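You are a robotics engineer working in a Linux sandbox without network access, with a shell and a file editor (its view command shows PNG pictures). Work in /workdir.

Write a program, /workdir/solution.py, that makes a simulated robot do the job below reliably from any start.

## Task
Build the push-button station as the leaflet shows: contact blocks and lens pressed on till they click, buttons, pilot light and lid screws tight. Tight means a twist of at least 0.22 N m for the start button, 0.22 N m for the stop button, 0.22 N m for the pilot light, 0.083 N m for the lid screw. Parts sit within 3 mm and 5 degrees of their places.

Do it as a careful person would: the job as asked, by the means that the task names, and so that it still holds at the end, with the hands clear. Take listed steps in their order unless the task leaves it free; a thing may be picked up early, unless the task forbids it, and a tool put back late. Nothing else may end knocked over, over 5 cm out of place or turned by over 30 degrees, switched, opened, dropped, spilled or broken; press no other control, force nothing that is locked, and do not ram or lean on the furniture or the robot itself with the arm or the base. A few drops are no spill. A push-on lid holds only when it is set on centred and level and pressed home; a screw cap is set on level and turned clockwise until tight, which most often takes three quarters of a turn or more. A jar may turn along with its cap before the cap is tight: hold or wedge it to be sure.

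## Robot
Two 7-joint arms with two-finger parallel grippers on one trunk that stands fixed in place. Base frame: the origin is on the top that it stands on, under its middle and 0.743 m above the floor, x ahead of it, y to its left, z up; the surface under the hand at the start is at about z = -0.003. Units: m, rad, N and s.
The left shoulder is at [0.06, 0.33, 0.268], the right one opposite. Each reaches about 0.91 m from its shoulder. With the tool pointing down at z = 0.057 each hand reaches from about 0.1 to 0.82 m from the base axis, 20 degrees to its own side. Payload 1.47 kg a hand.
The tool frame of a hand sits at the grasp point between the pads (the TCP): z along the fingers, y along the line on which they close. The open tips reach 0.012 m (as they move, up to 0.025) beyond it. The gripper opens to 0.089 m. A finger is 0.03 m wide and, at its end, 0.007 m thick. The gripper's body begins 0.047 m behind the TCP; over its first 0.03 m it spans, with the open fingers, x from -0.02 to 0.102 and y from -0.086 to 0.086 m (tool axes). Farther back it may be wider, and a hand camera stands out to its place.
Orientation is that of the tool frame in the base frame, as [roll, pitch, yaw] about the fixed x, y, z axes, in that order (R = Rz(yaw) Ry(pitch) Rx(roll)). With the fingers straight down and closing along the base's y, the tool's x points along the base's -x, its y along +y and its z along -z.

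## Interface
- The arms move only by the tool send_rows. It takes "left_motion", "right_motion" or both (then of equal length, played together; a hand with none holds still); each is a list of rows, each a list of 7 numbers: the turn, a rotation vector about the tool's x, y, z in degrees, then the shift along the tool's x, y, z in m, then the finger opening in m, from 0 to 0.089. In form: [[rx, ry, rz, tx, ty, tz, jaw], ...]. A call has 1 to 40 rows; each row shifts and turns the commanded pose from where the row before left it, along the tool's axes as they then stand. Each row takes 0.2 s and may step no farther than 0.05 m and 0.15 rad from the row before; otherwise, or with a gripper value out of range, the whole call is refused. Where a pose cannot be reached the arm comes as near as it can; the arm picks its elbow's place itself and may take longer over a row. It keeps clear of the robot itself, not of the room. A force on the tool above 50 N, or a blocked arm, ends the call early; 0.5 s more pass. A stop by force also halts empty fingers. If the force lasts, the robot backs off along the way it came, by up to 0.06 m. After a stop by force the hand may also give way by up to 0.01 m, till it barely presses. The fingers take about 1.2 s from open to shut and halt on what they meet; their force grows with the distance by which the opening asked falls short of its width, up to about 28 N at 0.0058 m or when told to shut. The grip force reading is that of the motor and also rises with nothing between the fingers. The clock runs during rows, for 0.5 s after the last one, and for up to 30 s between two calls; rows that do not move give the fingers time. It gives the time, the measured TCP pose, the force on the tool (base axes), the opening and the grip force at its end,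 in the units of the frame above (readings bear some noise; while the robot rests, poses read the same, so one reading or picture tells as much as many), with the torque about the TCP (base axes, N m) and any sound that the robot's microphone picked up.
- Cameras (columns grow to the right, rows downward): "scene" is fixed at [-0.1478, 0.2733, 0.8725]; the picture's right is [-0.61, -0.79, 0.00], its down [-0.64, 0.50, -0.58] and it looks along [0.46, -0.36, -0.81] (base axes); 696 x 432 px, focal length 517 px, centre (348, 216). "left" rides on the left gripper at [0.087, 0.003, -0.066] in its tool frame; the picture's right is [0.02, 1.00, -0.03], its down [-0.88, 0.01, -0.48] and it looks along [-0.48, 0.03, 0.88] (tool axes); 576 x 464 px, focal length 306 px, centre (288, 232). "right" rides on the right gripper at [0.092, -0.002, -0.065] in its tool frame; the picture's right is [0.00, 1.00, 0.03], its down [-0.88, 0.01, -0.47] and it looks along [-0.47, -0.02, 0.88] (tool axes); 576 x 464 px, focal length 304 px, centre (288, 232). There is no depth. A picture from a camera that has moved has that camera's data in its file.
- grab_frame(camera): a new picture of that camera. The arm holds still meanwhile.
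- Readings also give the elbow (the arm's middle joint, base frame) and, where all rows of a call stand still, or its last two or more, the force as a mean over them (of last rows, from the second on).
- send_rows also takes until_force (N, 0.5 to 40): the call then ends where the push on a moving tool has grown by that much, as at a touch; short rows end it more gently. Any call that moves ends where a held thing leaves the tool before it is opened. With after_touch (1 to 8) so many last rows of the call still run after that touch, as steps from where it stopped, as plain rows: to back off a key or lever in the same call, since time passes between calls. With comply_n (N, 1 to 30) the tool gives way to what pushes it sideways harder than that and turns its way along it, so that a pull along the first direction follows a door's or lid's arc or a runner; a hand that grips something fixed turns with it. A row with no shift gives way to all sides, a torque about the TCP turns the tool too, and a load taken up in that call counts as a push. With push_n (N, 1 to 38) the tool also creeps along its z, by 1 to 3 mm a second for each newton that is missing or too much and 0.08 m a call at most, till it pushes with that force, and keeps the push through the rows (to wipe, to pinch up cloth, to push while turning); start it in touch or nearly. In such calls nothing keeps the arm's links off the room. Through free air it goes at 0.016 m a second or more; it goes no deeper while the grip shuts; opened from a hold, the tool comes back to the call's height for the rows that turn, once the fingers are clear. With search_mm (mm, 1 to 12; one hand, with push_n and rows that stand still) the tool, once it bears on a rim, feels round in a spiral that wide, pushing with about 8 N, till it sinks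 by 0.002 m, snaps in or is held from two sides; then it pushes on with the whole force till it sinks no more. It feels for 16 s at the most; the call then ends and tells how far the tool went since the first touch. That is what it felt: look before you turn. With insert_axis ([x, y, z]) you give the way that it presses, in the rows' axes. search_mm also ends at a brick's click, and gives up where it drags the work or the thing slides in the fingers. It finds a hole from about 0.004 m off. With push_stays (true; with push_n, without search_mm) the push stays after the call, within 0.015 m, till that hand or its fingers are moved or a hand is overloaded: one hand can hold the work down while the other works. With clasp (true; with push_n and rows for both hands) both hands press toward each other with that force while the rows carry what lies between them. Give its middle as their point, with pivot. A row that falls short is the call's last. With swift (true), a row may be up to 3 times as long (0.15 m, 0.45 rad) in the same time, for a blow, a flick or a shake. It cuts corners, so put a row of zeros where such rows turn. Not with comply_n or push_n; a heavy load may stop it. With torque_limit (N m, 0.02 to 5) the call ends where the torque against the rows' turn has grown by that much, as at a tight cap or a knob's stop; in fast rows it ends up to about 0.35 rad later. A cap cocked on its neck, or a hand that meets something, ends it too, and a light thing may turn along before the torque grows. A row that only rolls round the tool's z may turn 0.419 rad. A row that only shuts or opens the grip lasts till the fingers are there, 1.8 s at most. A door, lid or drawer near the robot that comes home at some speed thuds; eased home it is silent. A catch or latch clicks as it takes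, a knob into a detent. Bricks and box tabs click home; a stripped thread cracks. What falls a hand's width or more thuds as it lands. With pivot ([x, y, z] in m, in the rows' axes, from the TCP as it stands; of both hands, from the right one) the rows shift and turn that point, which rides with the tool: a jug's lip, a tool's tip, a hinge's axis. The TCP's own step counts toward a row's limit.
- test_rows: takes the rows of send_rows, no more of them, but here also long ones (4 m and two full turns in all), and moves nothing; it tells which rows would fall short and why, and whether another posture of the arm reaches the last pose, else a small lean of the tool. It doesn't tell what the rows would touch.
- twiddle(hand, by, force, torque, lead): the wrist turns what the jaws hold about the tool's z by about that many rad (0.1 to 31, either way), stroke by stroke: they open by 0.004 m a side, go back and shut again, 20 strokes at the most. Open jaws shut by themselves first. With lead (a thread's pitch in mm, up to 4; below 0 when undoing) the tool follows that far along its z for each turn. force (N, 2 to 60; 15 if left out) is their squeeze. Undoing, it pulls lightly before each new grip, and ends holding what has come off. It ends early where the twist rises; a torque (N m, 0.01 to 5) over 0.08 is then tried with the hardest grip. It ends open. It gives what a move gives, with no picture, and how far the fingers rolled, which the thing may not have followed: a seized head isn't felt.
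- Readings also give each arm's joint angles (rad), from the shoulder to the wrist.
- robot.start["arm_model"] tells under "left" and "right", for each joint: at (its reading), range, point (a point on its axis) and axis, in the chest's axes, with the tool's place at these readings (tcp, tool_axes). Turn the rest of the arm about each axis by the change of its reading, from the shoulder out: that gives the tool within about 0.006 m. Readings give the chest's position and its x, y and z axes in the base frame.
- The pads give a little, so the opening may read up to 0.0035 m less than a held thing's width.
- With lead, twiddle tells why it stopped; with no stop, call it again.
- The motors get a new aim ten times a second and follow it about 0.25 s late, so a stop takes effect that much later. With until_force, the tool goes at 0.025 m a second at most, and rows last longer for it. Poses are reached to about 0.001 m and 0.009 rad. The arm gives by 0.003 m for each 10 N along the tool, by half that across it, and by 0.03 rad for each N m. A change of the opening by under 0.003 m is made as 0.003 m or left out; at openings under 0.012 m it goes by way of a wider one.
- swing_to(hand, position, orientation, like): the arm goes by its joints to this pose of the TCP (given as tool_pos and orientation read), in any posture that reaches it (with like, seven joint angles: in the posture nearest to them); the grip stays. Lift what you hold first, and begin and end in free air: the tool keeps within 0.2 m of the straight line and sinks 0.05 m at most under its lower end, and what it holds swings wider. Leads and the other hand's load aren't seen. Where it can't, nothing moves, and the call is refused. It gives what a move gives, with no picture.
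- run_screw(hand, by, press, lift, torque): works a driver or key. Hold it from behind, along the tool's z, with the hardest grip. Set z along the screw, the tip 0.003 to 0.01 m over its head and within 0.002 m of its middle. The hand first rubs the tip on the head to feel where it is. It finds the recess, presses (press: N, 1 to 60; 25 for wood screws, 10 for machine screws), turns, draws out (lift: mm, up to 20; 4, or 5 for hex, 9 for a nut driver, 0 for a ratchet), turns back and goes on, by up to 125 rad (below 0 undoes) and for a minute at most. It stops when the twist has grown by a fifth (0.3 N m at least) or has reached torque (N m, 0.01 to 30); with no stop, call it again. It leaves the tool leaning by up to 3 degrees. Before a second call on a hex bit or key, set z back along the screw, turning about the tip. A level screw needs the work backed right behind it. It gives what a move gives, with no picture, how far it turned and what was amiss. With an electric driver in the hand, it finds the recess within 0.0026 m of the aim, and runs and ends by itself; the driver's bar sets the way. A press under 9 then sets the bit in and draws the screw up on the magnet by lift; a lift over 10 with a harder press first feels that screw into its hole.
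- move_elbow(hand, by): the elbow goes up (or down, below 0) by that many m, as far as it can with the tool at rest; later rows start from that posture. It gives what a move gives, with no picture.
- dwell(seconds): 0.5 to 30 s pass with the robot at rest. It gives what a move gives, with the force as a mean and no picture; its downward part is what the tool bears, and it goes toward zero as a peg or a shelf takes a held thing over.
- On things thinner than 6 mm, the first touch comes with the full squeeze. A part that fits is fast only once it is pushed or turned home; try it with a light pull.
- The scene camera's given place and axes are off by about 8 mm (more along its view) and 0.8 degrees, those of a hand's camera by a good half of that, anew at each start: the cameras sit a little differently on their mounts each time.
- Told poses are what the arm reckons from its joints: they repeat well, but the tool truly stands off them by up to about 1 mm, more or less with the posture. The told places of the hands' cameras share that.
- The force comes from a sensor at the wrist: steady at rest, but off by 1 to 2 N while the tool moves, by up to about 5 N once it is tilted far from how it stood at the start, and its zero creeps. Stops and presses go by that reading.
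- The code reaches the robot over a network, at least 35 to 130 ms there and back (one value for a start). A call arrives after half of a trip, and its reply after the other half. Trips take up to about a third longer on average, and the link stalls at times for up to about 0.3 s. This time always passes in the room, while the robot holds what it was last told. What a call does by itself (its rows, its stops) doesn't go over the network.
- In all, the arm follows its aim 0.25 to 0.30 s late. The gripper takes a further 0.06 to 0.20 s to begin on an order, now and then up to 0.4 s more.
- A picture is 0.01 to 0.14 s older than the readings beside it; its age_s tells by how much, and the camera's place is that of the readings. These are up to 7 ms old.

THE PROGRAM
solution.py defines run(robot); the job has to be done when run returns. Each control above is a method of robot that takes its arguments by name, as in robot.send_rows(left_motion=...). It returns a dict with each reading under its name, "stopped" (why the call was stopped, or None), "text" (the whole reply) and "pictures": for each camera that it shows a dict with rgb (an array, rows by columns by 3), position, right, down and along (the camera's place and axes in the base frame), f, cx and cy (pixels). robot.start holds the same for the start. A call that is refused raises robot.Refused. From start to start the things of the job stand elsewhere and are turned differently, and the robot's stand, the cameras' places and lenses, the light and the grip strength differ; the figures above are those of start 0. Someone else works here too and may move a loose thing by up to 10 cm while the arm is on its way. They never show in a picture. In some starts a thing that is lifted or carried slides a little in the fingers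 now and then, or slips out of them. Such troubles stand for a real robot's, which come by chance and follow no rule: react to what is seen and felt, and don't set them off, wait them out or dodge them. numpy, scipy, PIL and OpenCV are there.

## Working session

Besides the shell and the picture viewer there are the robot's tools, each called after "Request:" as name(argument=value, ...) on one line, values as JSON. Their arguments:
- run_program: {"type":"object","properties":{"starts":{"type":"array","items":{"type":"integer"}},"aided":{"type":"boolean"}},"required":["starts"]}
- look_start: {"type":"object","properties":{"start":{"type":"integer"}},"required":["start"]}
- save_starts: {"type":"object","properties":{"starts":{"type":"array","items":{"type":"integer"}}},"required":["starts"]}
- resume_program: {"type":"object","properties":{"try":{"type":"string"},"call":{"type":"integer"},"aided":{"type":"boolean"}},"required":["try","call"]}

Start 0 reads:
clock: 0.0
left_tool_pos: [0.4548, 0.0847, 0.2759]
left_orientation: [3.142, -0.002, 3.14]
left_force: [0.0, 0.0, 0.0]
left_wrist_torque: [0.0, 0.0, 0.0]
left_width: 0.0888
left_grasp_force: 0.0
left_joint angles: [0.429, -0.042, 0.124, 1.95, 0.005, 1.236, -2.592]
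left_elbow: [0.0929, 0.308, 0.5629]
right_tool_pos: [0.3677, -0.2811, 0.3321]
right_orientation: [-3.14, -0.002, 3.14]
right_force: [0.0, 0.0, 0.0]
right_wrist_torque: [0.0, 0.0, 0.0]
right_width: 0.0888
right_grasp_force: 0.0
right_joint angles: [1.073, -0.754, -0.613, 2.236, -0.407, 1.564, -2.536]
right_elbow: [0.005, -0.4931, 0.5112]
chest position: [-0.0, -0.0, 0.2681]
chest axes: [[1.0, -0.0005, 0.0], [0.0005, 1.0, 0.0], [0.0, 0.0, 1.0]]
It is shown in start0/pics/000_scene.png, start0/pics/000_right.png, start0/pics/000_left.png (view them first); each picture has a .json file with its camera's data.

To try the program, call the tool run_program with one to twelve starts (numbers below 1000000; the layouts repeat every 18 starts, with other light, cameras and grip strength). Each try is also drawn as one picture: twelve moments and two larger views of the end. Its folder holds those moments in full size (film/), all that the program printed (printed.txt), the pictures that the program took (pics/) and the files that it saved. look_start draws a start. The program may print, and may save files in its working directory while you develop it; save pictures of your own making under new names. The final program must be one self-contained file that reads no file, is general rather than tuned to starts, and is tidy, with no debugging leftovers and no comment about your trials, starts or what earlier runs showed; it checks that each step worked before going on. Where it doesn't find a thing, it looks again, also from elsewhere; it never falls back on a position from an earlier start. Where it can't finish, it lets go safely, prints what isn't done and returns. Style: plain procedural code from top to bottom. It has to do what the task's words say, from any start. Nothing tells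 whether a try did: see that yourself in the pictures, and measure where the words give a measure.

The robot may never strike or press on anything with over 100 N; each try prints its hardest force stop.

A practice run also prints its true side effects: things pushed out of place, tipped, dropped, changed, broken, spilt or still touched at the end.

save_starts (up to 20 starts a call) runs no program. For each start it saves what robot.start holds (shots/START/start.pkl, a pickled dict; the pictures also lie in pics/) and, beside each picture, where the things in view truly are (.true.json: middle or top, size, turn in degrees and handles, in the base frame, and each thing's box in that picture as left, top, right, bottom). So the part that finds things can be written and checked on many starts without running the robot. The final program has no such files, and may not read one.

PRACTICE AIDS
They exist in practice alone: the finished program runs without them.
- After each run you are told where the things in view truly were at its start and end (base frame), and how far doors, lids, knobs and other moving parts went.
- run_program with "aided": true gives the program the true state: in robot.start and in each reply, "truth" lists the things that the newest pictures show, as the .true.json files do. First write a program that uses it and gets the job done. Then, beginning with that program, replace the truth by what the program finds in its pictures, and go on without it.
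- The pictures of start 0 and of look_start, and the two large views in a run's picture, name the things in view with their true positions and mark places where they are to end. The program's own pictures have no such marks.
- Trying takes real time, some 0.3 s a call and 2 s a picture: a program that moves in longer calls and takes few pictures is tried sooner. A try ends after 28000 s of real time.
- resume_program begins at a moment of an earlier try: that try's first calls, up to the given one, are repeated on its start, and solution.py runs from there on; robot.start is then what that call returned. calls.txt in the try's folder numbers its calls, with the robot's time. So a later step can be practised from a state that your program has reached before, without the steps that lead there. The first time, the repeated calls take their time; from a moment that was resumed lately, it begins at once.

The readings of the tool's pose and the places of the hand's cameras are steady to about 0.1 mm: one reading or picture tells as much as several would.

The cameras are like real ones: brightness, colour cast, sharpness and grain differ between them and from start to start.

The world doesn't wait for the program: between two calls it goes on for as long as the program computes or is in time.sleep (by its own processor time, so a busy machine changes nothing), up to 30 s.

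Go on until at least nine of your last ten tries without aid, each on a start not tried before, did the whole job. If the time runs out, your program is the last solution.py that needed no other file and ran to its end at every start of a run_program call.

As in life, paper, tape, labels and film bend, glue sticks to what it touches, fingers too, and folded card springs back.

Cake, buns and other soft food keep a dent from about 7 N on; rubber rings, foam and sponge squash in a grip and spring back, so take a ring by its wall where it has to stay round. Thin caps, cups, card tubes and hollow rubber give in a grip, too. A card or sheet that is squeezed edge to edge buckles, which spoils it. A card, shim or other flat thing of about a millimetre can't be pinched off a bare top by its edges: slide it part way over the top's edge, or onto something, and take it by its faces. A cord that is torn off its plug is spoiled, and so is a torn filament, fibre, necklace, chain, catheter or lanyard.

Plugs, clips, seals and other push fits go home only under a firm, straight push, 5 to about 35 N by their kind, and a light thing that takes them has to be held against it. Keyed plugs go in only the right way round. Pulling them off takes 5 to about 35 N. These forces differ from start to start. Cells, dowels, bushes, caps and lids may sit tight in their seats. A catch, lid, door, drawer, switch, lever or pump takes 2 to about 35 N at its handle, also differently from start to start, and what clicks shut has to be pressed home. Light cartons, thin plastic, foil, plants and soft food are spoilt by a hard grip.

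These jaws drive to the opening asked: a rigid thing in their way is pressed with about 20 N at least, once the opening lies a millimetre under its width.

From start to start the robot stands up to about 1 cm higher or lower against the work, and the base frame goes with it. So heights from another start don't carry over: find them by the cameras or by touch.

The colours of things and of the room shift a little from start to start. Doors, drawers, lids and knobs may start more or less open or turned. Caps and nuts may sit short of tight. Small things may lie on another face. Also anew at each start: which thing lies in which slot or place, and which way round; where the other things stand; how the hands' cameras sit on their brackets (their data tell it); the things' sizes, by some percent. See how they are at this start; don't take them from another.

```bash
cd /workdir; ls -laR . | head -50; cat start0/pics/*.json; nproc; free -g; python3 -c "import cv2, numpy, scipy; print(cv2.__version__, numpy.__version__, scipy.__version__)"
```

```text
.:
total 16
drwxr-xr-x  4 agent agent 4096 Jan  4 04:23 .
drwxr-xr-x 22 root  root  4096 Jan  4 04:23 ..
drwxr-xr-x  2 agent agent 4096 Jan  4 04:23 pics
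drwxr-xr-x  3 agent agent 4096 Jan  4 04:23 start0

./pics:
total 8
drwxr-xr-x 2 agent agent 4096 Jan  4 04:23 .
drwxr-xr-x 4 agent agent 4096 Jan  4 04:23 ..

./start0:
total 12
drwxr-xr-x 3 agent agent 4096 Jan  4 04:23 .
drwxr-xr-x 4 agent agent 4096 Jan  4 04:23 ..
drwxr-xr-x 2 agent agent 4096 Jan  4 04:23 pics

./start0/pics:
total 1148
drwxr-xr-x 2 agent agent   4096 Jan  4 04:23 .
drwxr-xr-x 3 agent agent   4096 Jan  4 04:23 ..
-rw-r--r-- 1 agent agent    197 Jan  1  1970 000_left.json
-rw-r--r-- 1 agent agent 282438 Jan  1  1970 000_left.png
-rw-r--r-- 1 agent agent    199 Jan  1  1970 000_right.json
-rw-r--r-- 1 agent agent 385674 Jan  1  1970 000_right.png
-rw-r--r-- 1 agent agent    199 Jan  1  1970 000_scene.json
-rw-r--r-- 1 agent agent 481142 Jan  1  1970 000_scene.png
{"position": [0.368, 0.0883, 0.3414], "right": [-0.0202, 0.9995, 0.0252], "down": [0.8794, 0.0058, 0.4759], "along": [0.4756, 0.0318, -0.8792], "f": 305.9, "cx": 288.0, "cy": 232.0, "age_s": 0.044}{"position": [0.2758, -0.2826, 0.3971], "right": [0.0012, 0.9996, -0.0296], "down": [0.8847, 0.0128, 0.466], "along": [0.4661, -0.0268, -0.8843], "f": 304.1, "cx": 288.0, "cy": 232.0, "age_s": 0.035}{"position": [-0.1478, 0.2733, 0.8725], "right": [-0.6121, -0.7908, 0.0], "down": [-0.6422, 0.4971, -0.5835], "along": [0.4614, -0.3571, -0.8121], "f": 517.4, "cx": 348.0, "cy": 216.0, "age_s": 0.04}2
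               total        used        free      shared  buff/cache   available
Mem:               3           0           3           0           0           3
Swap:              0           0           0
4.12.0 2.3.5 1.16.1
```

View /workdir/start0/pics/000_scene.png

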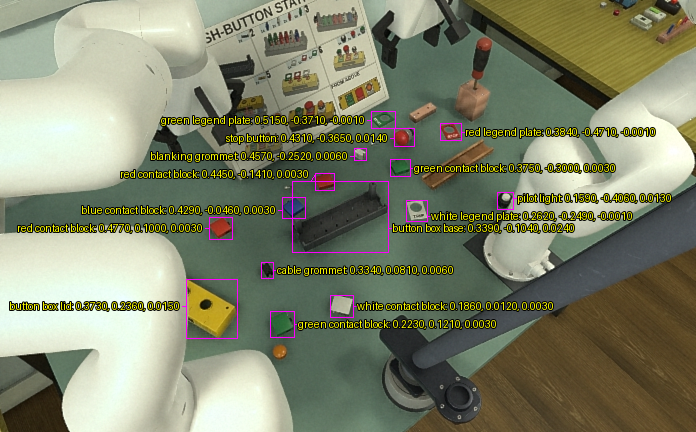

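View /workdir/start0/pics/000_right.png

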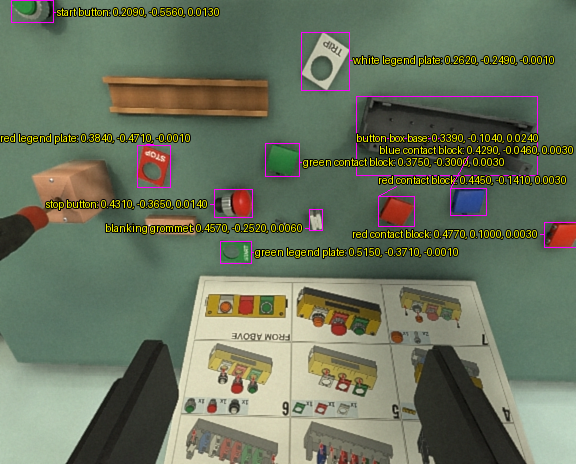

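View /workdir/start0/pics/000_left.png

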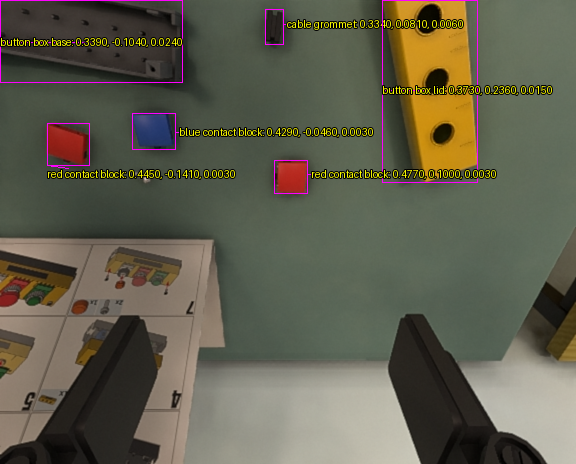

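Request:
save_starts(starts=[0,1,2,3,4,5,6,7,8,9,10,11,12,13,14,15,16,17])

```text
shots/0: start.pkl, pics/000_scene.true.json, pics/000_right.true.json, pics/000_left.true.json
shots/1: start.pkl, pics/000_scene.true.json, pics/000_right.true.json, pics/000_left.true.json
shots/2: start.pkl, pics/000_scene.true.json, pics/000_right.true.json, pics/000_left.true.json
shots/3: start.pkl, pics/000_scene.true.json, pics/000_right.true.json, pics/000_left.true.json
shots/4: start.pkl, pics/000_scene.true.json, pics/000_right.true.json, pics/000_left.true.json
shots/5: start.pkl, pics/000_scene.true.json, pics/000_right.true.json, pics/000_left.true.json
shots/6: start.pkl, pics/000_scene.true.json, pics/000_right.true.json, pics/000_left.true.json
shots/7: start.pkl, pics/000_scene.true.json, pics/000_right.true.json, pics/000_left.true.json
shots/8: start.pkl, pics/000_scene.true.json, pics/000_right.true.json, pics/000_left.true.json
shots/9: start.pkl, pics/000_scene.true.json, pics/000_right.true.json, pics/000_left.true.json
shots/10: start.pkl, pics/000_scene.true.json, pics/000_right.true.json, pics/000_left.true.json
shots/11: start.pkl, pics/000_scene.true.json, pics/000_right.true.json, pics/000_left.true.json
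shots/12: start.pkl, pics/000_scene.true.json, pics/000_right.true.json, pics/000_left.true.json
shots/13: start.pkl, pics/000_scene.true.json, pics/000_right.true.json, pics/000_left.true.json
shots/14: start.pkl, pics/000_scene.true.json, pics/000_right.true.json, pics/000_left.true.json
shots/15: start.pkl, pics/000_scene.true.json, pics/000_right.true.json, pics/000_left.true.json
shots/16: start.pkl, pics/000_scene.true.json, pics/000_right.true.json, pics/000_left.true.json
shots/17: start.pkl, pics/000_scene.true.json, pics/000_right.true.json, pics/000_left.true.json
```

Request:
look_start(start=1)

```text
clock: 0.0
left_tool_pos: [0.4318, 0.4736, 0.2731]
left_orientation: [-3.14, -0.002, -3.14]
left_force: [0.0, 0.0, 0.0]
left_wrist_torque: [0.0, 0.0, 0.0]
left_width: 0.0888
left_grasp_force: 0.0
left_joint angles: [-1.073, -0.332, 0.621, 2.178, 0.202, 1.243, 2.599]
left_elbow: [0.0609, 0.2669, 0.559]
right_tool_pos: [0.4616, 0.0141, 0.2824]
right_orientation: [3.142, -0.002, -3.14]
right_force: [0.0, 0.0, 0.0]
right_wrist_torque: [0.0, 0.0, 0.0]
right_width: 0.0888
right_grasp_force: 0.0
right_joint angles: [0.541, 0.176, 0.183, 1.67, -0.033, 1.299, -2.41]
right_elbow: [0.143, -0.2689, 0.547]
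chest position: [0.0002, -0.0, 0.268]
chest axes: [[1.0, 0.0004, 0.0], [-0.0004, 1.0, 0.0], [0.0, 0.0, 1.0]]
pictures: runs/002_start1/pics/000_scene.png, runs/002_start1/pics/000_right.png, runs/002_start1/pics/000_left.png
```

```bash
cd /workdir; ls shots/0 shots/0/pics; python3 -c "
import json,pickle
for c in ['scene','right','left']:
    d=json.load(open(f'shots/0/pics/000_{c}.true.json'))
    print(c)
    for t in (d if isinstance(d,list) else d.items()): print(t)
s=pickle.load(open('shots/0/start.pkl','rb'))
for k,v in s.items():
    if k!='pictures': print(k,':',v)
print({k:list(v.keys()) for k,v in s['pictures'].items()})
"
```

```text
shots/0:
pics
start.pkl

shots/0/pics:
000_left.json
000_left.png
000_left.true.json
000_right.json
000_right.png
000_right.true.json
000_scene.json
000_scene.png
000_scene.true.json
scene
('time_s', 0.0)
('things', [{'name': 'button box base', 'centre': [0.339, -0.104, 0.024], 'size': [0.195, 0.057, 0.054], 'yaw': -98.0, 'tilt': 0, 'foot_top_z': [-0.003, 0.051], 'box': [292, 181, 388, 252]}, {'name': 'cable grommet', 'centre': [0.334, 0.081, 0.006], 'size': [0.014, 0.023, 0.017], 'yaw': -97.0, 'tilt': 0, 'foot_top_z': [-0.003, 0.015], 'box': [261, 262, 273, 278]}, {'name': 'blanking grommet', 'centre': [0.457, -0.252, 0.006], 'size': [0.014, 0.023, 0.017], 'yaw': -76.0, 'tilt': 0, 'foot_top_z': [-0.003, 0.015], 'box': [354, 148, 366, 160]}, {'name': 'button box lid', 'centre': [0.373, 0.236, 0.015], 'size': [0.195, 0.057, 0.036], 'yaw': -158.0, 'tilt': 0, 'foot_top_z': [-0.003, 0.033], 'box': [186, 279, 237, 338]}, {'name': 'green legend plate', 'centre': [0.515, -0.371, -0.001], 'size': [0.035, 0.047, 0.004], 'yaw': 177.0, 'tilt': 0, 'foot_top_z': [-0.003, 0.001], 'box': [371, 111, 395, 128]}, {'name': 'red legend plate', 'centre':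 [0.384, -0.471, -0.001], 'size': [0.035, 0.047, 0.004], 'yaw': -113.0, 'tilt': 0, 'foot_top_z': [-0.003, 0.001], 'box': [440, 123, 461, 140]}, {'name': 'white legend plate', 'centre': [0.262, -0.249, -0.001], 'size': [0.035, 0.047, 0.004], 'yaw': -119.0, 'tilt': 0, 'foot_top_z': [-0.003, 0.001], 'box': [406, 200, 427, 221]}, {'name': 'green contact block', 'centre': [0.375, -0.3, 0.003], 'size': [0.011, 0.035, 0.036], 'yaw': 163.0, 'tilt': 90, 'foot_top_z': [-0.003, 0.009], 'box': [390, 159, 410, 176]}, {'name': 'green contact block', 'centre': [0.223, 0.121, 0.003], 'size': [0.011, 0.035, 0.036], 'yaw': 79.0, 'tilt': 90, 'foot_top_z': [-0.003, 0.009], 'box': [270, 311, 294, 337]}, {'name': 'red contact block', 'centre': [0.477, 0.1, 0.003], 'size': [0.011, 0.035, 0.036], 'yaw': 89.0, 'tilt': 90, 'foot_top_z': [-0.003, 0.009], 'box': [209, 217, 232, 239]}, {'name': 'red contact block', 'centre': [0.445, -0.141, 0.003], 'size': [0.011, 0.035, 0.036], 'yaw': 160.0, 'tilt': 90, 'foot_top_z': [-0.003, 0.009], 'box': [315, 173, 334, 190]}, {'name': 'white contact block', 'centre': [0.186, 0.012, 0.003], 'size': [0.011, 0.035, 0.036], 'yaw': 127.0, 'tilt': 90, 'foot_top_z': [-0.003, 0.009], 'box': [330, 295, 353, 317]}, {'name': 'blue contact block', 'centre': [0.429, -0.046, 0.003], 'size': [0.011, 0.035, 0.036], 'yaw': -178.0, 'tilt': 90, 'foot_top_z': [-0.003, 0.009], 'box': [282, 197, 305, 218]}, {'name': 'start button', 'centre': [0.209, -0.556, 0.013], 'size': [0.03, 0.03, 0.031], 'yaw': -30.0, 'tilt': 0, 'foot_top_z': [-0.003, 0.028]}, {'name': 'stop button', 'centre': [0.431, -0.365, 0.014], 'size': [0.037, 0.037, 0.047], 'yaw': -80.0, 'tilt': 80, 'foot_top_z': [-0.009, 0.037], 'box': [394, 128, 414, 146]}, {'name': 'pilot light', 'centre': [0.159, -0.406, 0.013], 'size':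 [0.03, 0.03, 0.032], 'yaw': 155.0, 'tilt': 0, 'foot_top_z': [-0.003, 0.03], 'box': [497, 192, 513, 209]}])
right
('time_s', 0.0)
('things', [{'name': 'button box base', 'centre': [0.339, -0.104, 0.024], 'size': [0.195, 0.057, 0.054], 'yaw': -98.0, 'tilt': 0, 'foot_top_z': [-0.003, 0.051], 'box': [356, 96, 537, 175]}, {'name': 'cable grommet', 'centre': [0.334, 0.081, 0.006], 'size': [0.014, 0.023, 0.017], 'yaw': -97.0, 'tilt': 0, 'foot_top_z': [-0.003, 0.015]}, {'name': 'blanking grommet', 'centre': [0.457, -0.252, 0.006], 'size': [0.014, 0.023, 0.017], 'yaw': -76.0, 'tilt': 0, 'foot_top_z': [-0.003, 0.015], 'box': [309, 209, 322, 230]}, {'name': 'button box lid', 'centre': [0.373, 0.236, 0.015], 'size': [0.195, 0.057, 0.036], 'yaw': -158.0, 'tilt': 0, 'foot_top_z': [-0.003, 0.033]}, {'name': 'green legend plate', 'centre': [0.515, -0.371, -0.001], 'size': [0.035, 0.047, 0.004], 'yaw': 177.0, 'tilt': 0, 'foot_top_z': [-0.003, 0.001], 'box': [220, 241, 251, 263]}, {'name': 'red legend plate', 'centre': [0.384, -0.471, -0.001], 'size': [0.035, 0.047, 0.004], 'yaw': -113.0, 'tilt': 0, 'foot_top_z': [-0.003, 0.001], 'box': [137, 145, 170, 187]}, {'name': 'white legend plate', 'centre': [0.262, -0.249, -0.001], 'size': [0.035, 0.047, 0.004], 'yaw': -119.0, 'tilt': 0, 'foot_top_z': [-0.003, 0.001], 'box': [301, 32, 349, 90]}, {'name': 'green contact block', 'centre': [0.375, -0.3, 0.003], 'size': [0.011, 0.035, 0.036], 'yaw': 163.0, 'tilt': 90, 'foot_top_z': [-0.003, 0.009], 'box': [265, 143, 299, 176]}, {'name': 'green contact block', 'centre': [0.223, 0.121, 0.003], 'size': [0.011, 0.035, 0.036], 'yaw': 79.0, 'tilt': 90, 'foot_top_z': [-0.003, 0.009]}, {'name': 'red contact block', 'centre': [0.477, 0.1, 0.003], 'size': [0.011, 0.035, 0.036], 'yaw': 89.0, 'tilt': 90, 'foot_top_z':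 [-0.003, 0.009], 'box': [544, 222, 576, 247]}, {'name': 'red contact block', 'centre': [0.445, -0.141, 0.003], 'size': [0.011, 0.035, 0.036], 'yaw': 160.0, 'tilt': 90, 'foot_top_z': [-0.003, 0.009], 'box': [378, 196, 414, 226]}, {'name': 'white contact block', 'centre': [0.186, 0.012, 0.003], 'size': [0.011, 0.035, 0.036], 'yaw': 127.0, 'tilt': 90, 'foot_top_z': [-0.003, 0.009]}, {'name': 'blue contact block', 'centre': [0.429, -0.046, 0.003], 'size': [0.011, 0.035, 0.036], 'yaw': -178.0, 'tilt': 90, 'foot_top_z': [-0.003, 0.009], 'box': [450, 188, 486, 215]}, {'name': 'start button', 'centre': [0.209, -0.556, 0.013], 'size': [0.03, 0.03, 0.031], 'yaw': -30.0, 'tilt': 0, 'foot_top_z': [-0.003, 0.028], 'box': [11, 0, 53, 22]}, {'name': 'stop button', 'centre': [0.431, -0.365, 0.014], 'size': [0.037, 0.037, 0.047], 'yaw': -80.0, 'tilt': 80, 'foot_top_z': [-0.009, 0.037], 'box': [214, 189, 252, 217]}, {'name': 'pilot light', 'centre': [0.159, -0.406, 0.013], 'size': [0.03, 0.03, 0.032], 'yaw': 155.0, 'tilt': 0, 'foot_top_z': [-0.003, 0.03]}])
left
('time_s', 0.0)
('things', [{'name': 'button box base', 'centre': [0.339, -0.104, 0.024], 'size': [0.195, 0.057, 0.054], 'yaw': -98.0, 'tilt': 0, 'foot_top_z': [-0.003, 0.051], 'box': [0, 0, 182, 82]}, {'name': 'cable grommet', 'centre': [0.334, 0.081, 0.006], 'size': [0.014, 0.023, 0.017], 'yaw': -97.0, 'tilt': 0, 'foot_top_z': [-0.003, 0.015], 'box': [265, 9, 283, 44]}, {'name': 'blanking grommet', 'centre': [0.457, -0.252, 0.006], 'size': [0.014, 0.023, 0.017], 'yaw': -76.0, 'tilt': 0, 'foot_top_z': [-0.003, 0.015]}, {'name': 'button box lid', 'centre': [0.373, 0.236, 0.015], 'size': [0.195, 0.057, 0.036], 'yaw': -158.0, 'tilt': 0, 'foot_top_z': [-0.003, 0.033], 'box': [382, 0, 477, 182]}, {'name': 'green legend plate', 'centre':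 [0.515, -0.371, -0.001], 'size': [0.035, 0.047, 0.004], 'yaw': 177.0, 'tilt': 0, 'foot_top_z': [-0.003, 0.001]}, {'name': 'red legend plate', 'centre': [0.384, -0.471, -0.001], 'size': [0.035, 0.047, 0.004], 'yaw': -113.0, 'tilt': 0, 'foot_top_z': [-0.003, 0.001]}, {'name': 'white legend plate', 'centre': [0.262, -0.249, -0.001], 'size': [0.035, 0.047, 0.004], 'yaw': -119.0, 'tilt': 0, 'foot_top_z': [-0.003, 0.001]}, {'name': 'green contact block', 'centre': [0.375, -0.3, 0.003], 'size': [0.011, 0.035, 0.036], 'yaw': 163.0, 'tilt': 90, 'foot_top_z': [-0.003, 0.009]}, {'name': 'green contact block', 'centre': [0.223, 0.121, 0.003], 'size': [0.011, 0.035, 0.036], 'yaw': 79.0, 'tilt': 90, 'foot_top_z': [-0.003, 0.009]}, {'name': 'red contact block', 'centre': [0.477, 0.1, 0.003], 'size': [0.011, 0.035, 0.036], 'yaw': 89.0, 'tilt': 90, 'foot_top_z': [-0.003, 0.009], 'box': [274, 160, 307, 193]}, {'name': 'red contact block', 'centre': [0.445, -0.141, 0.003], 'size': [0.011, 0.035, 0.036], 'yaw': 160.0, 'tilt': 90, 'foot_top_z': [-0.003, 0.009], 'box': [47, 123, 89, 165]}, {'name': 'white contact block', 'centre': [0.186, 0.012, 0.003], 'size': [0.011, 0.035, 0.036], 'yaw': 127.0, 'tilt': 90, 'foot_top_z': [-0.003, 0.009]}, {'name': 'blue contact block', 'centre': [0.429, -0.046, 0.003], 'size': [0.011, 0.035, 0.036], 'yaw': -178.0, 'tilt': 90, 'foot_top_z': [-0.003, 0.009], 'box': [132, 113, 175, 149]}, {'name': 'start button', 'centre': [0.209, -0.556, 0.013], 'size': [0.03, 0.03, 0.031], 'yaw': -30.0, 'tilt': 0, 'foot_top_z': [-0.003, 0.028]}, {'name': 'stop button', 'centre': [0.431, -0.365, 0.014], 'size': [0.037, 0.037, 0.047], 'yaw': -80.0, 'tilt': 80, 'foot_top_z': [-0.009, 0.037]}, {'name': 'pilot light', 'centre': [0.159, -0.406, 0.013], 'size': [0.03, 0.03, 0.032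], 'yaw': 155.0, 'tilt': 0, 'foot_top_z': [-0.003, 0.03]}])
stopped : None
text : clock: 0.0
left_tool_pos: [0.4548, 0.0847, 0.2759]
left_orientation: [3.142, -0.002, 3.14]
left_force: [0.0, 0.0, 0.0]
left_wrist_torque: [0.0, 0.0, 0.0]
left_width: 0.0888
left_grasp_force: 0.0
left_joint angles: [0.429, -0.042, 0.124, 1.95, 0.005, 1.236, -2.592]
left_elbow: [0.0929, 0.308, 0.5629]
right_tool_pos: [0.3677, -0.2811, 0.3321]
right_orientation: [-3.14, -0.002, 3.14]
right_force: [0.0, 0.0, 0.0]
right_wrist_torque: [0.0, 0.0, 0.0]
right_width: 0.0888
right_grasp_force: 0.0
right_joint angles: [1.073, -0.754, -0.613, 2.236, -0.407, 1.564, -2.536]
right_elbow: [0.005, -0.4931, 0.5112]
chest position: [-0.0, -0.0, 0.2681]
chest axes: [[1.0, -0.0005, 0.0], [0.0005, 1.0, 0.0], [0.0, 0.0, 1.0]]
clock : 0.0
left_tool_pos : [0.4548, 0.0847, 0.2759]
left_orientation : [3.142, -0.002, 3.14]
left_force : [0.0, 0.0, 0.0]
left_wrist_torque : [0.0, 0.0, 0.0]
left_width : 0.0888
left_grasp_force : 0.0
left_joint angles : [0.429, -0.042, 0.124, 1.95, 0.005, 1.236, -2.592]
left_elbow : [0.0929, 0.308, 0.5629]
right_tool_pos : [0.3677, -0.2811, 0.3321]
right_orientation : [-3.14, -0.002, 3.14]
right_force : [0.0, 0.0, 0.0]
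right_wrist_torque : [0.0, 0.0, 0.0]
right_width : 0.0888
right_grasp_force : 0.0
right_joint angles : [1.073, -0.754, -0.613, 2.236, -0.407, 1.564, -2.536]
right_elbow : [0.005, -0.4931, 0.5112]
chest position : [-0.0, -0.0, 0.2681]
chest axes : [[1.0, -0.0005, 0.0], [0.0005, 1.0, 0.0], [0.0, 0.0, 1.0]]
arm_model : {'left': {'at': [0.42918, -0.04241, 0.12374, 1.94936, 0.00576, 1.23534, -2.59112], 'range': [[-3.05433, 3.05433], [-2.02458, 2.05949], [-3.05433, 3.05433], [-0.05236, 3.15905], [-3.05433, 3.05433], [-1.65806, 3.10669], [-3.05433, 3.05433]], 'point': [[0.06, 0.33, 0.0], [0.06, 0.33, 0.0], [0.0487, 0.3352, 0.2928], [0.0933, 0.3076, 0.295], [0.3903, 0.1246, 0.255], [0.3903, 0.1246, 0.255], [0.455, 0.0848, 0.158]], 'axis': [[0.0, 0.0, -1.0], [0.4161, 0.9093, 0.0], [0.0386, -0.0176, -0.9991], [0.5251, 0.851, 0.0052], [-0.8042, 0.4942, 0.3302], [0.5235, 0.852, -0.0001], [0.001, -0.0004, 1.0]], 'slides': [False, False, False, False, False, False, False], 'tcp': [0.4549, 0.0849, 0.0082], 'tool_axes': [[-1.0, 0.0005, 0.001], [0.0005, 1.0, 0.0004], [-0.001, 0.0004, -1.0]]}, 'right': {'at': [1.07338, -0.75485, -0.61244, 2.23646, -0.40596, 1.56364, -2.53631], 'range': [[-3.05433, 3.05433], [-2.02458, 2.05949], [-3.05433, 3.05433], [-0.05236, 3.15905], [-3.05433, 3.05433], [-1.65806, 3.10669], [-3.05433, 3.05433]], 'point': [[0.06, -0.33, 0.0], [0.06, -0.33, 0.0], [-0.0358, -0.5064, 0.2135], [0.0057, -0.4933, 0.2429], [0.3054, -0.3235, 0.3111], [0.3054, -0.3235, 0.3111], [0.3678, -0.2805, 0.2139]], 'axis': [[0.0, 0.0, 1.0], [-0.8788, 0.4772, 0.0], [-0.327, -0.6021, 0.7284], [-0.5193, 0.7585, 0.3938], [0.8229, 0.5681, -0.009], [-0.5681, 0.823, -0.0011], [-0.0009, -0.002, -1.0]], 'slides': [False, False, False, False, False, False, False], 'tcp': [0.3677, -0.2808, 0.0641],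 'tool_axes': [[-1.0, 0.001, 0.0009], [0.001, 1.0, -0.002], [-0.0009, -0.002, -1.0]]}}
{'scene': ['position', 'right', 'down', 'along', 'f', 'cx', 'cy', 'age_s', 'rgb'], 'right': ['position', 'right', 'down', 'along', 'f', 'cx', 'cy', 'age_s', 'rgb'], 'left': ['position', 'right', 'down', 'along', 'f', 'cx', 'cy', 'age_s', 'rgb']}
```

View /workdir/runs/002_start1/pics/000_scene.png

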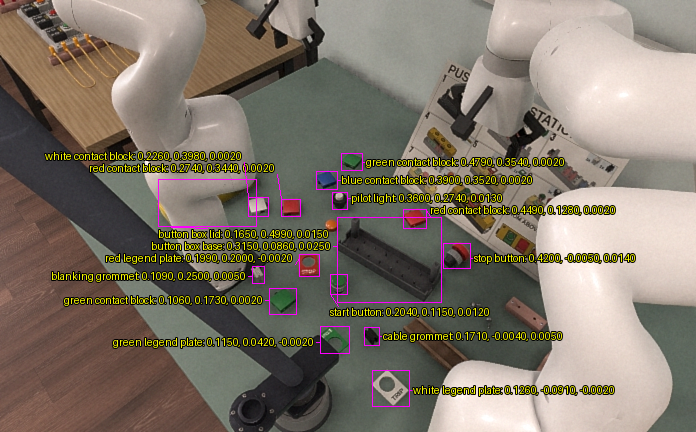

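```bash
cd /workdir; mkdir -p v; python3 -c "
import cv2,numpy as np,pickle
for k in range(3):
    ims=[]
    for s in range(6*k,6*k+6):
        im=cv2.imread(f'shots/{s}/pics/000_scene.png'); cv2.putText(im,str(s),(5,25),0,0.9,(0,255,255),2); ims.append(im)
    cv2.imwrite(f'v/m{k}.png',np.vstack([np.hstack(ims[i:i+2]) for i in (0,2,4)]))
for s in range(18):
    d=pickle.load(open(f'shots/{s}/start.pkl','rb'))
    print(s,d['left_tool_pos'],d['right_tool_pos'],np.round(d['pictures']['scene']['position'],2),d['pictures']['scene']['f'],d['pictures']['left']['f'],d['pictures']['right']['f'], d['left_joint angles'],d['right_joint angles'])
"
```

```text
0 [0.4548, 0.0847, 0.2759] [0.3677, -0.2811, 0.3321] [-0.15  0.27  0.87] 517.4 305.9 304.1 [0.429, -0.042, 0.124, 1.95, 0.005, 1.236, -2.592] [1.073, -0.754, -0.613, 2.236, -0.407, 1.564, -2.536]
1 [0.4318, 0.4736, 0.2731] [0.4616, 0.0141, 0.2824] [-0.16 -0.28  0.84] 503.7 295.6 318.8 [-1.073, -0.332, 0.621, 2.178, 0.202, 1.243, 2.599] [0.541, 0.176, 0.183, 1.67, -0.033, 1.299, -2.41]
2 [0.3866, 0.0577, 0.3484] [0.4011, -0.3097, 0.3141] [-0.19  0.32  0.87] 593.5 303.6 320.7 [0.609, -0.18, 0.075, 1.888, 0.016, 1.433, -2.461] [1.354, -0.895, -0.848, 2.189, -0.627, 1.628, -2.443]
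3 [0.432, 0.1665, 0.2575] [0.4087, -0.2172, 0.3136] [ 0.02 -0.08  1.09] 419.9 352.7 299.8 [0.848, -0.251, -0.398, 2.196, -0.105, 1.178, -2.639] [1.538, -0.728, -0.88, 2.138, -0.539, 1.525, -2.313]
4 [0.3836, 0.079, 0.3242] [0.4466, -0.26, 0.3316] [-0.19  0.28  0.87] 416.2 337.7 295.6 [0.761, -0.237, -0.089, 2.014, -0.023, 1.365, -2.463] [1.511, -0.667, -0.965, 2.009, -0.534, 1.557, -2.47]
5 [0.462, -0.0155, 0.2847] [0.3591, -0.5438, 0.3347] [ 0.04 -1.03  0.7 ] 566.8 302.2 311.8 [0.494, 0.183, 0.239, 1.658, -0.044, 1.306, -2.402] [-0.922, -0.389, 0.244, 2.107, 0.093, 1.415, 2.431]
6 [0.4195, 0.1954, 0.2424] [0.4085, -0.2181, 0.2929] [ 0.06 -0.01  1.07] 593.5 351.5 311.6 [1.293, -0.454, -0.819, 2.29, -0.351, 1.194, -2.482] [1.131, -0.51, -0.663, 2.22, -0.312, 1.346, -2.538]
7 [0.3534, 0.2996, 0.3458] [0.4626, 0.0012, 0.325] [ 0.08 -0.77  0.66] 525.3 298.9 349.9 [1.002, -0.799, -0.565, 2.232, -0.394, 1.621, -2.578] [0.487, 0.152, 0.222, 1.583, -0.033, 1.412, -2.429]
8 [0.4624, -0.0082, 0.2923] [0.3788, -0.5169, 0.3249] [-0.16 -0.79  0.68] 453.3 308.6 333.7 [0.492, 0.164, 0.229, 1.66, -0.038, 1.321, -2.416] [-1.079, -0.417, 0.443, 2.126, 0.176, 1.403, 2.443]
9 [0.3899, -0.0312, 0.3253] [0.3822, -0.5122, 0.3462] [-0.19  0.35  0.87] 424.3 333.3 307.2 [0.71, 0.035, 0.124, 1.723, -0.003, 1.386, -2.307] [-1.094, -0.417, 0.457, 2.061, 0.182, 1.461, 2.449]
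10 [0.3837, 0.079, 0.336] [0.4619, -0.3449, 0.2823] [-0.24  0.32  0.84] 422.2 316.1 313.8 [0.763, -0.236, -0.091, 1.977, -0.021, 1.398, -2.463] [1.414, -0.778, -1.079, 2.101, -0.672, 1.497, -2.595]
11 [0.4618, -0.0301, 0.2551] [0.3338, -0.4579, 0.2433] [ 0.84 -0.87  0.8 ] 545.4 282.6 300.4 [0.585, 0.222, 0.164, 1.691, -0.038, 1.232, -2.384] [-1.009, -0.679, 0.471, 2.522, 0.304, 1.257, 2.414]
12 [0.4605, -0.0443, 0.2153] [0.4465, -0.4606, 0.2508] [ 0.02 -0.95  0.62] 593.5 345.6 301.2 [0.574, 0.276, 0.201, 1.733, -0.059, 1.138, -2.349] [-1.08, -0.291, 0.686, 2.204, 0.201, 1.171, 2.649]
13 [0.3578, 0.1606, 0.3355] [0.3468, -0.1817, 0.3345] [0.07 0.78 0.73] 563.0 319.7 329.1 [1.101, -0.525, -0.442, 2.169, -0.216, 1.456, -2.403] [1.065, -0.595, -0.426, 2.218, -0.236, 1.48, -2.417]
14 [0.5553, 0.0137, 0.2467] [0.4312, -0.3147, 0.2916] [-0.13  0.26  0.91] 416.0 332.4 318.6 [0.199, 0.431, 0.475, 1.466, -0.199, 1.292, -2.45] [1.248, -0.7, -0.911, 2.187, -0.539, 1.452, -2.601]
15 [0.409, 0.2163, 0.2972] [0.4437, -0.1306, 0.2498] [-0.1   0.01  1.03] 593.5 309.0 313.4 [1.23, -0.545, -0.728, 2.203, -0.36, 1.377, -2.491] [0.85, -0.147, -0.351, 2.128, -0.054, 1.152, -2.618]
16 [0.3802, 0.2639, 0.2996] [0.4464, -0.1223, 0.2503] [0.05 0.21 1.01] 574.5 331.0 348.9 [1.173, -0.745, -0.7, 2.295, -0.456, 1.471, -2.477] [0.67, -0.119, -0.169, 2.107, -0.023, 1.152, -2.63]
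17 [0.381, 0.4627, 0.3131] [0.4629, 0.004, 0.3437] [ 0.04 -0.    1.08] 513.3 293.0 304.2 [-0.827, -0.483, 0.344, 2.225, 0.161, 1.377, 2.592] [0.506, 0.162, 0.208, 1.515, -0.035, 1.466, -2.428]
```

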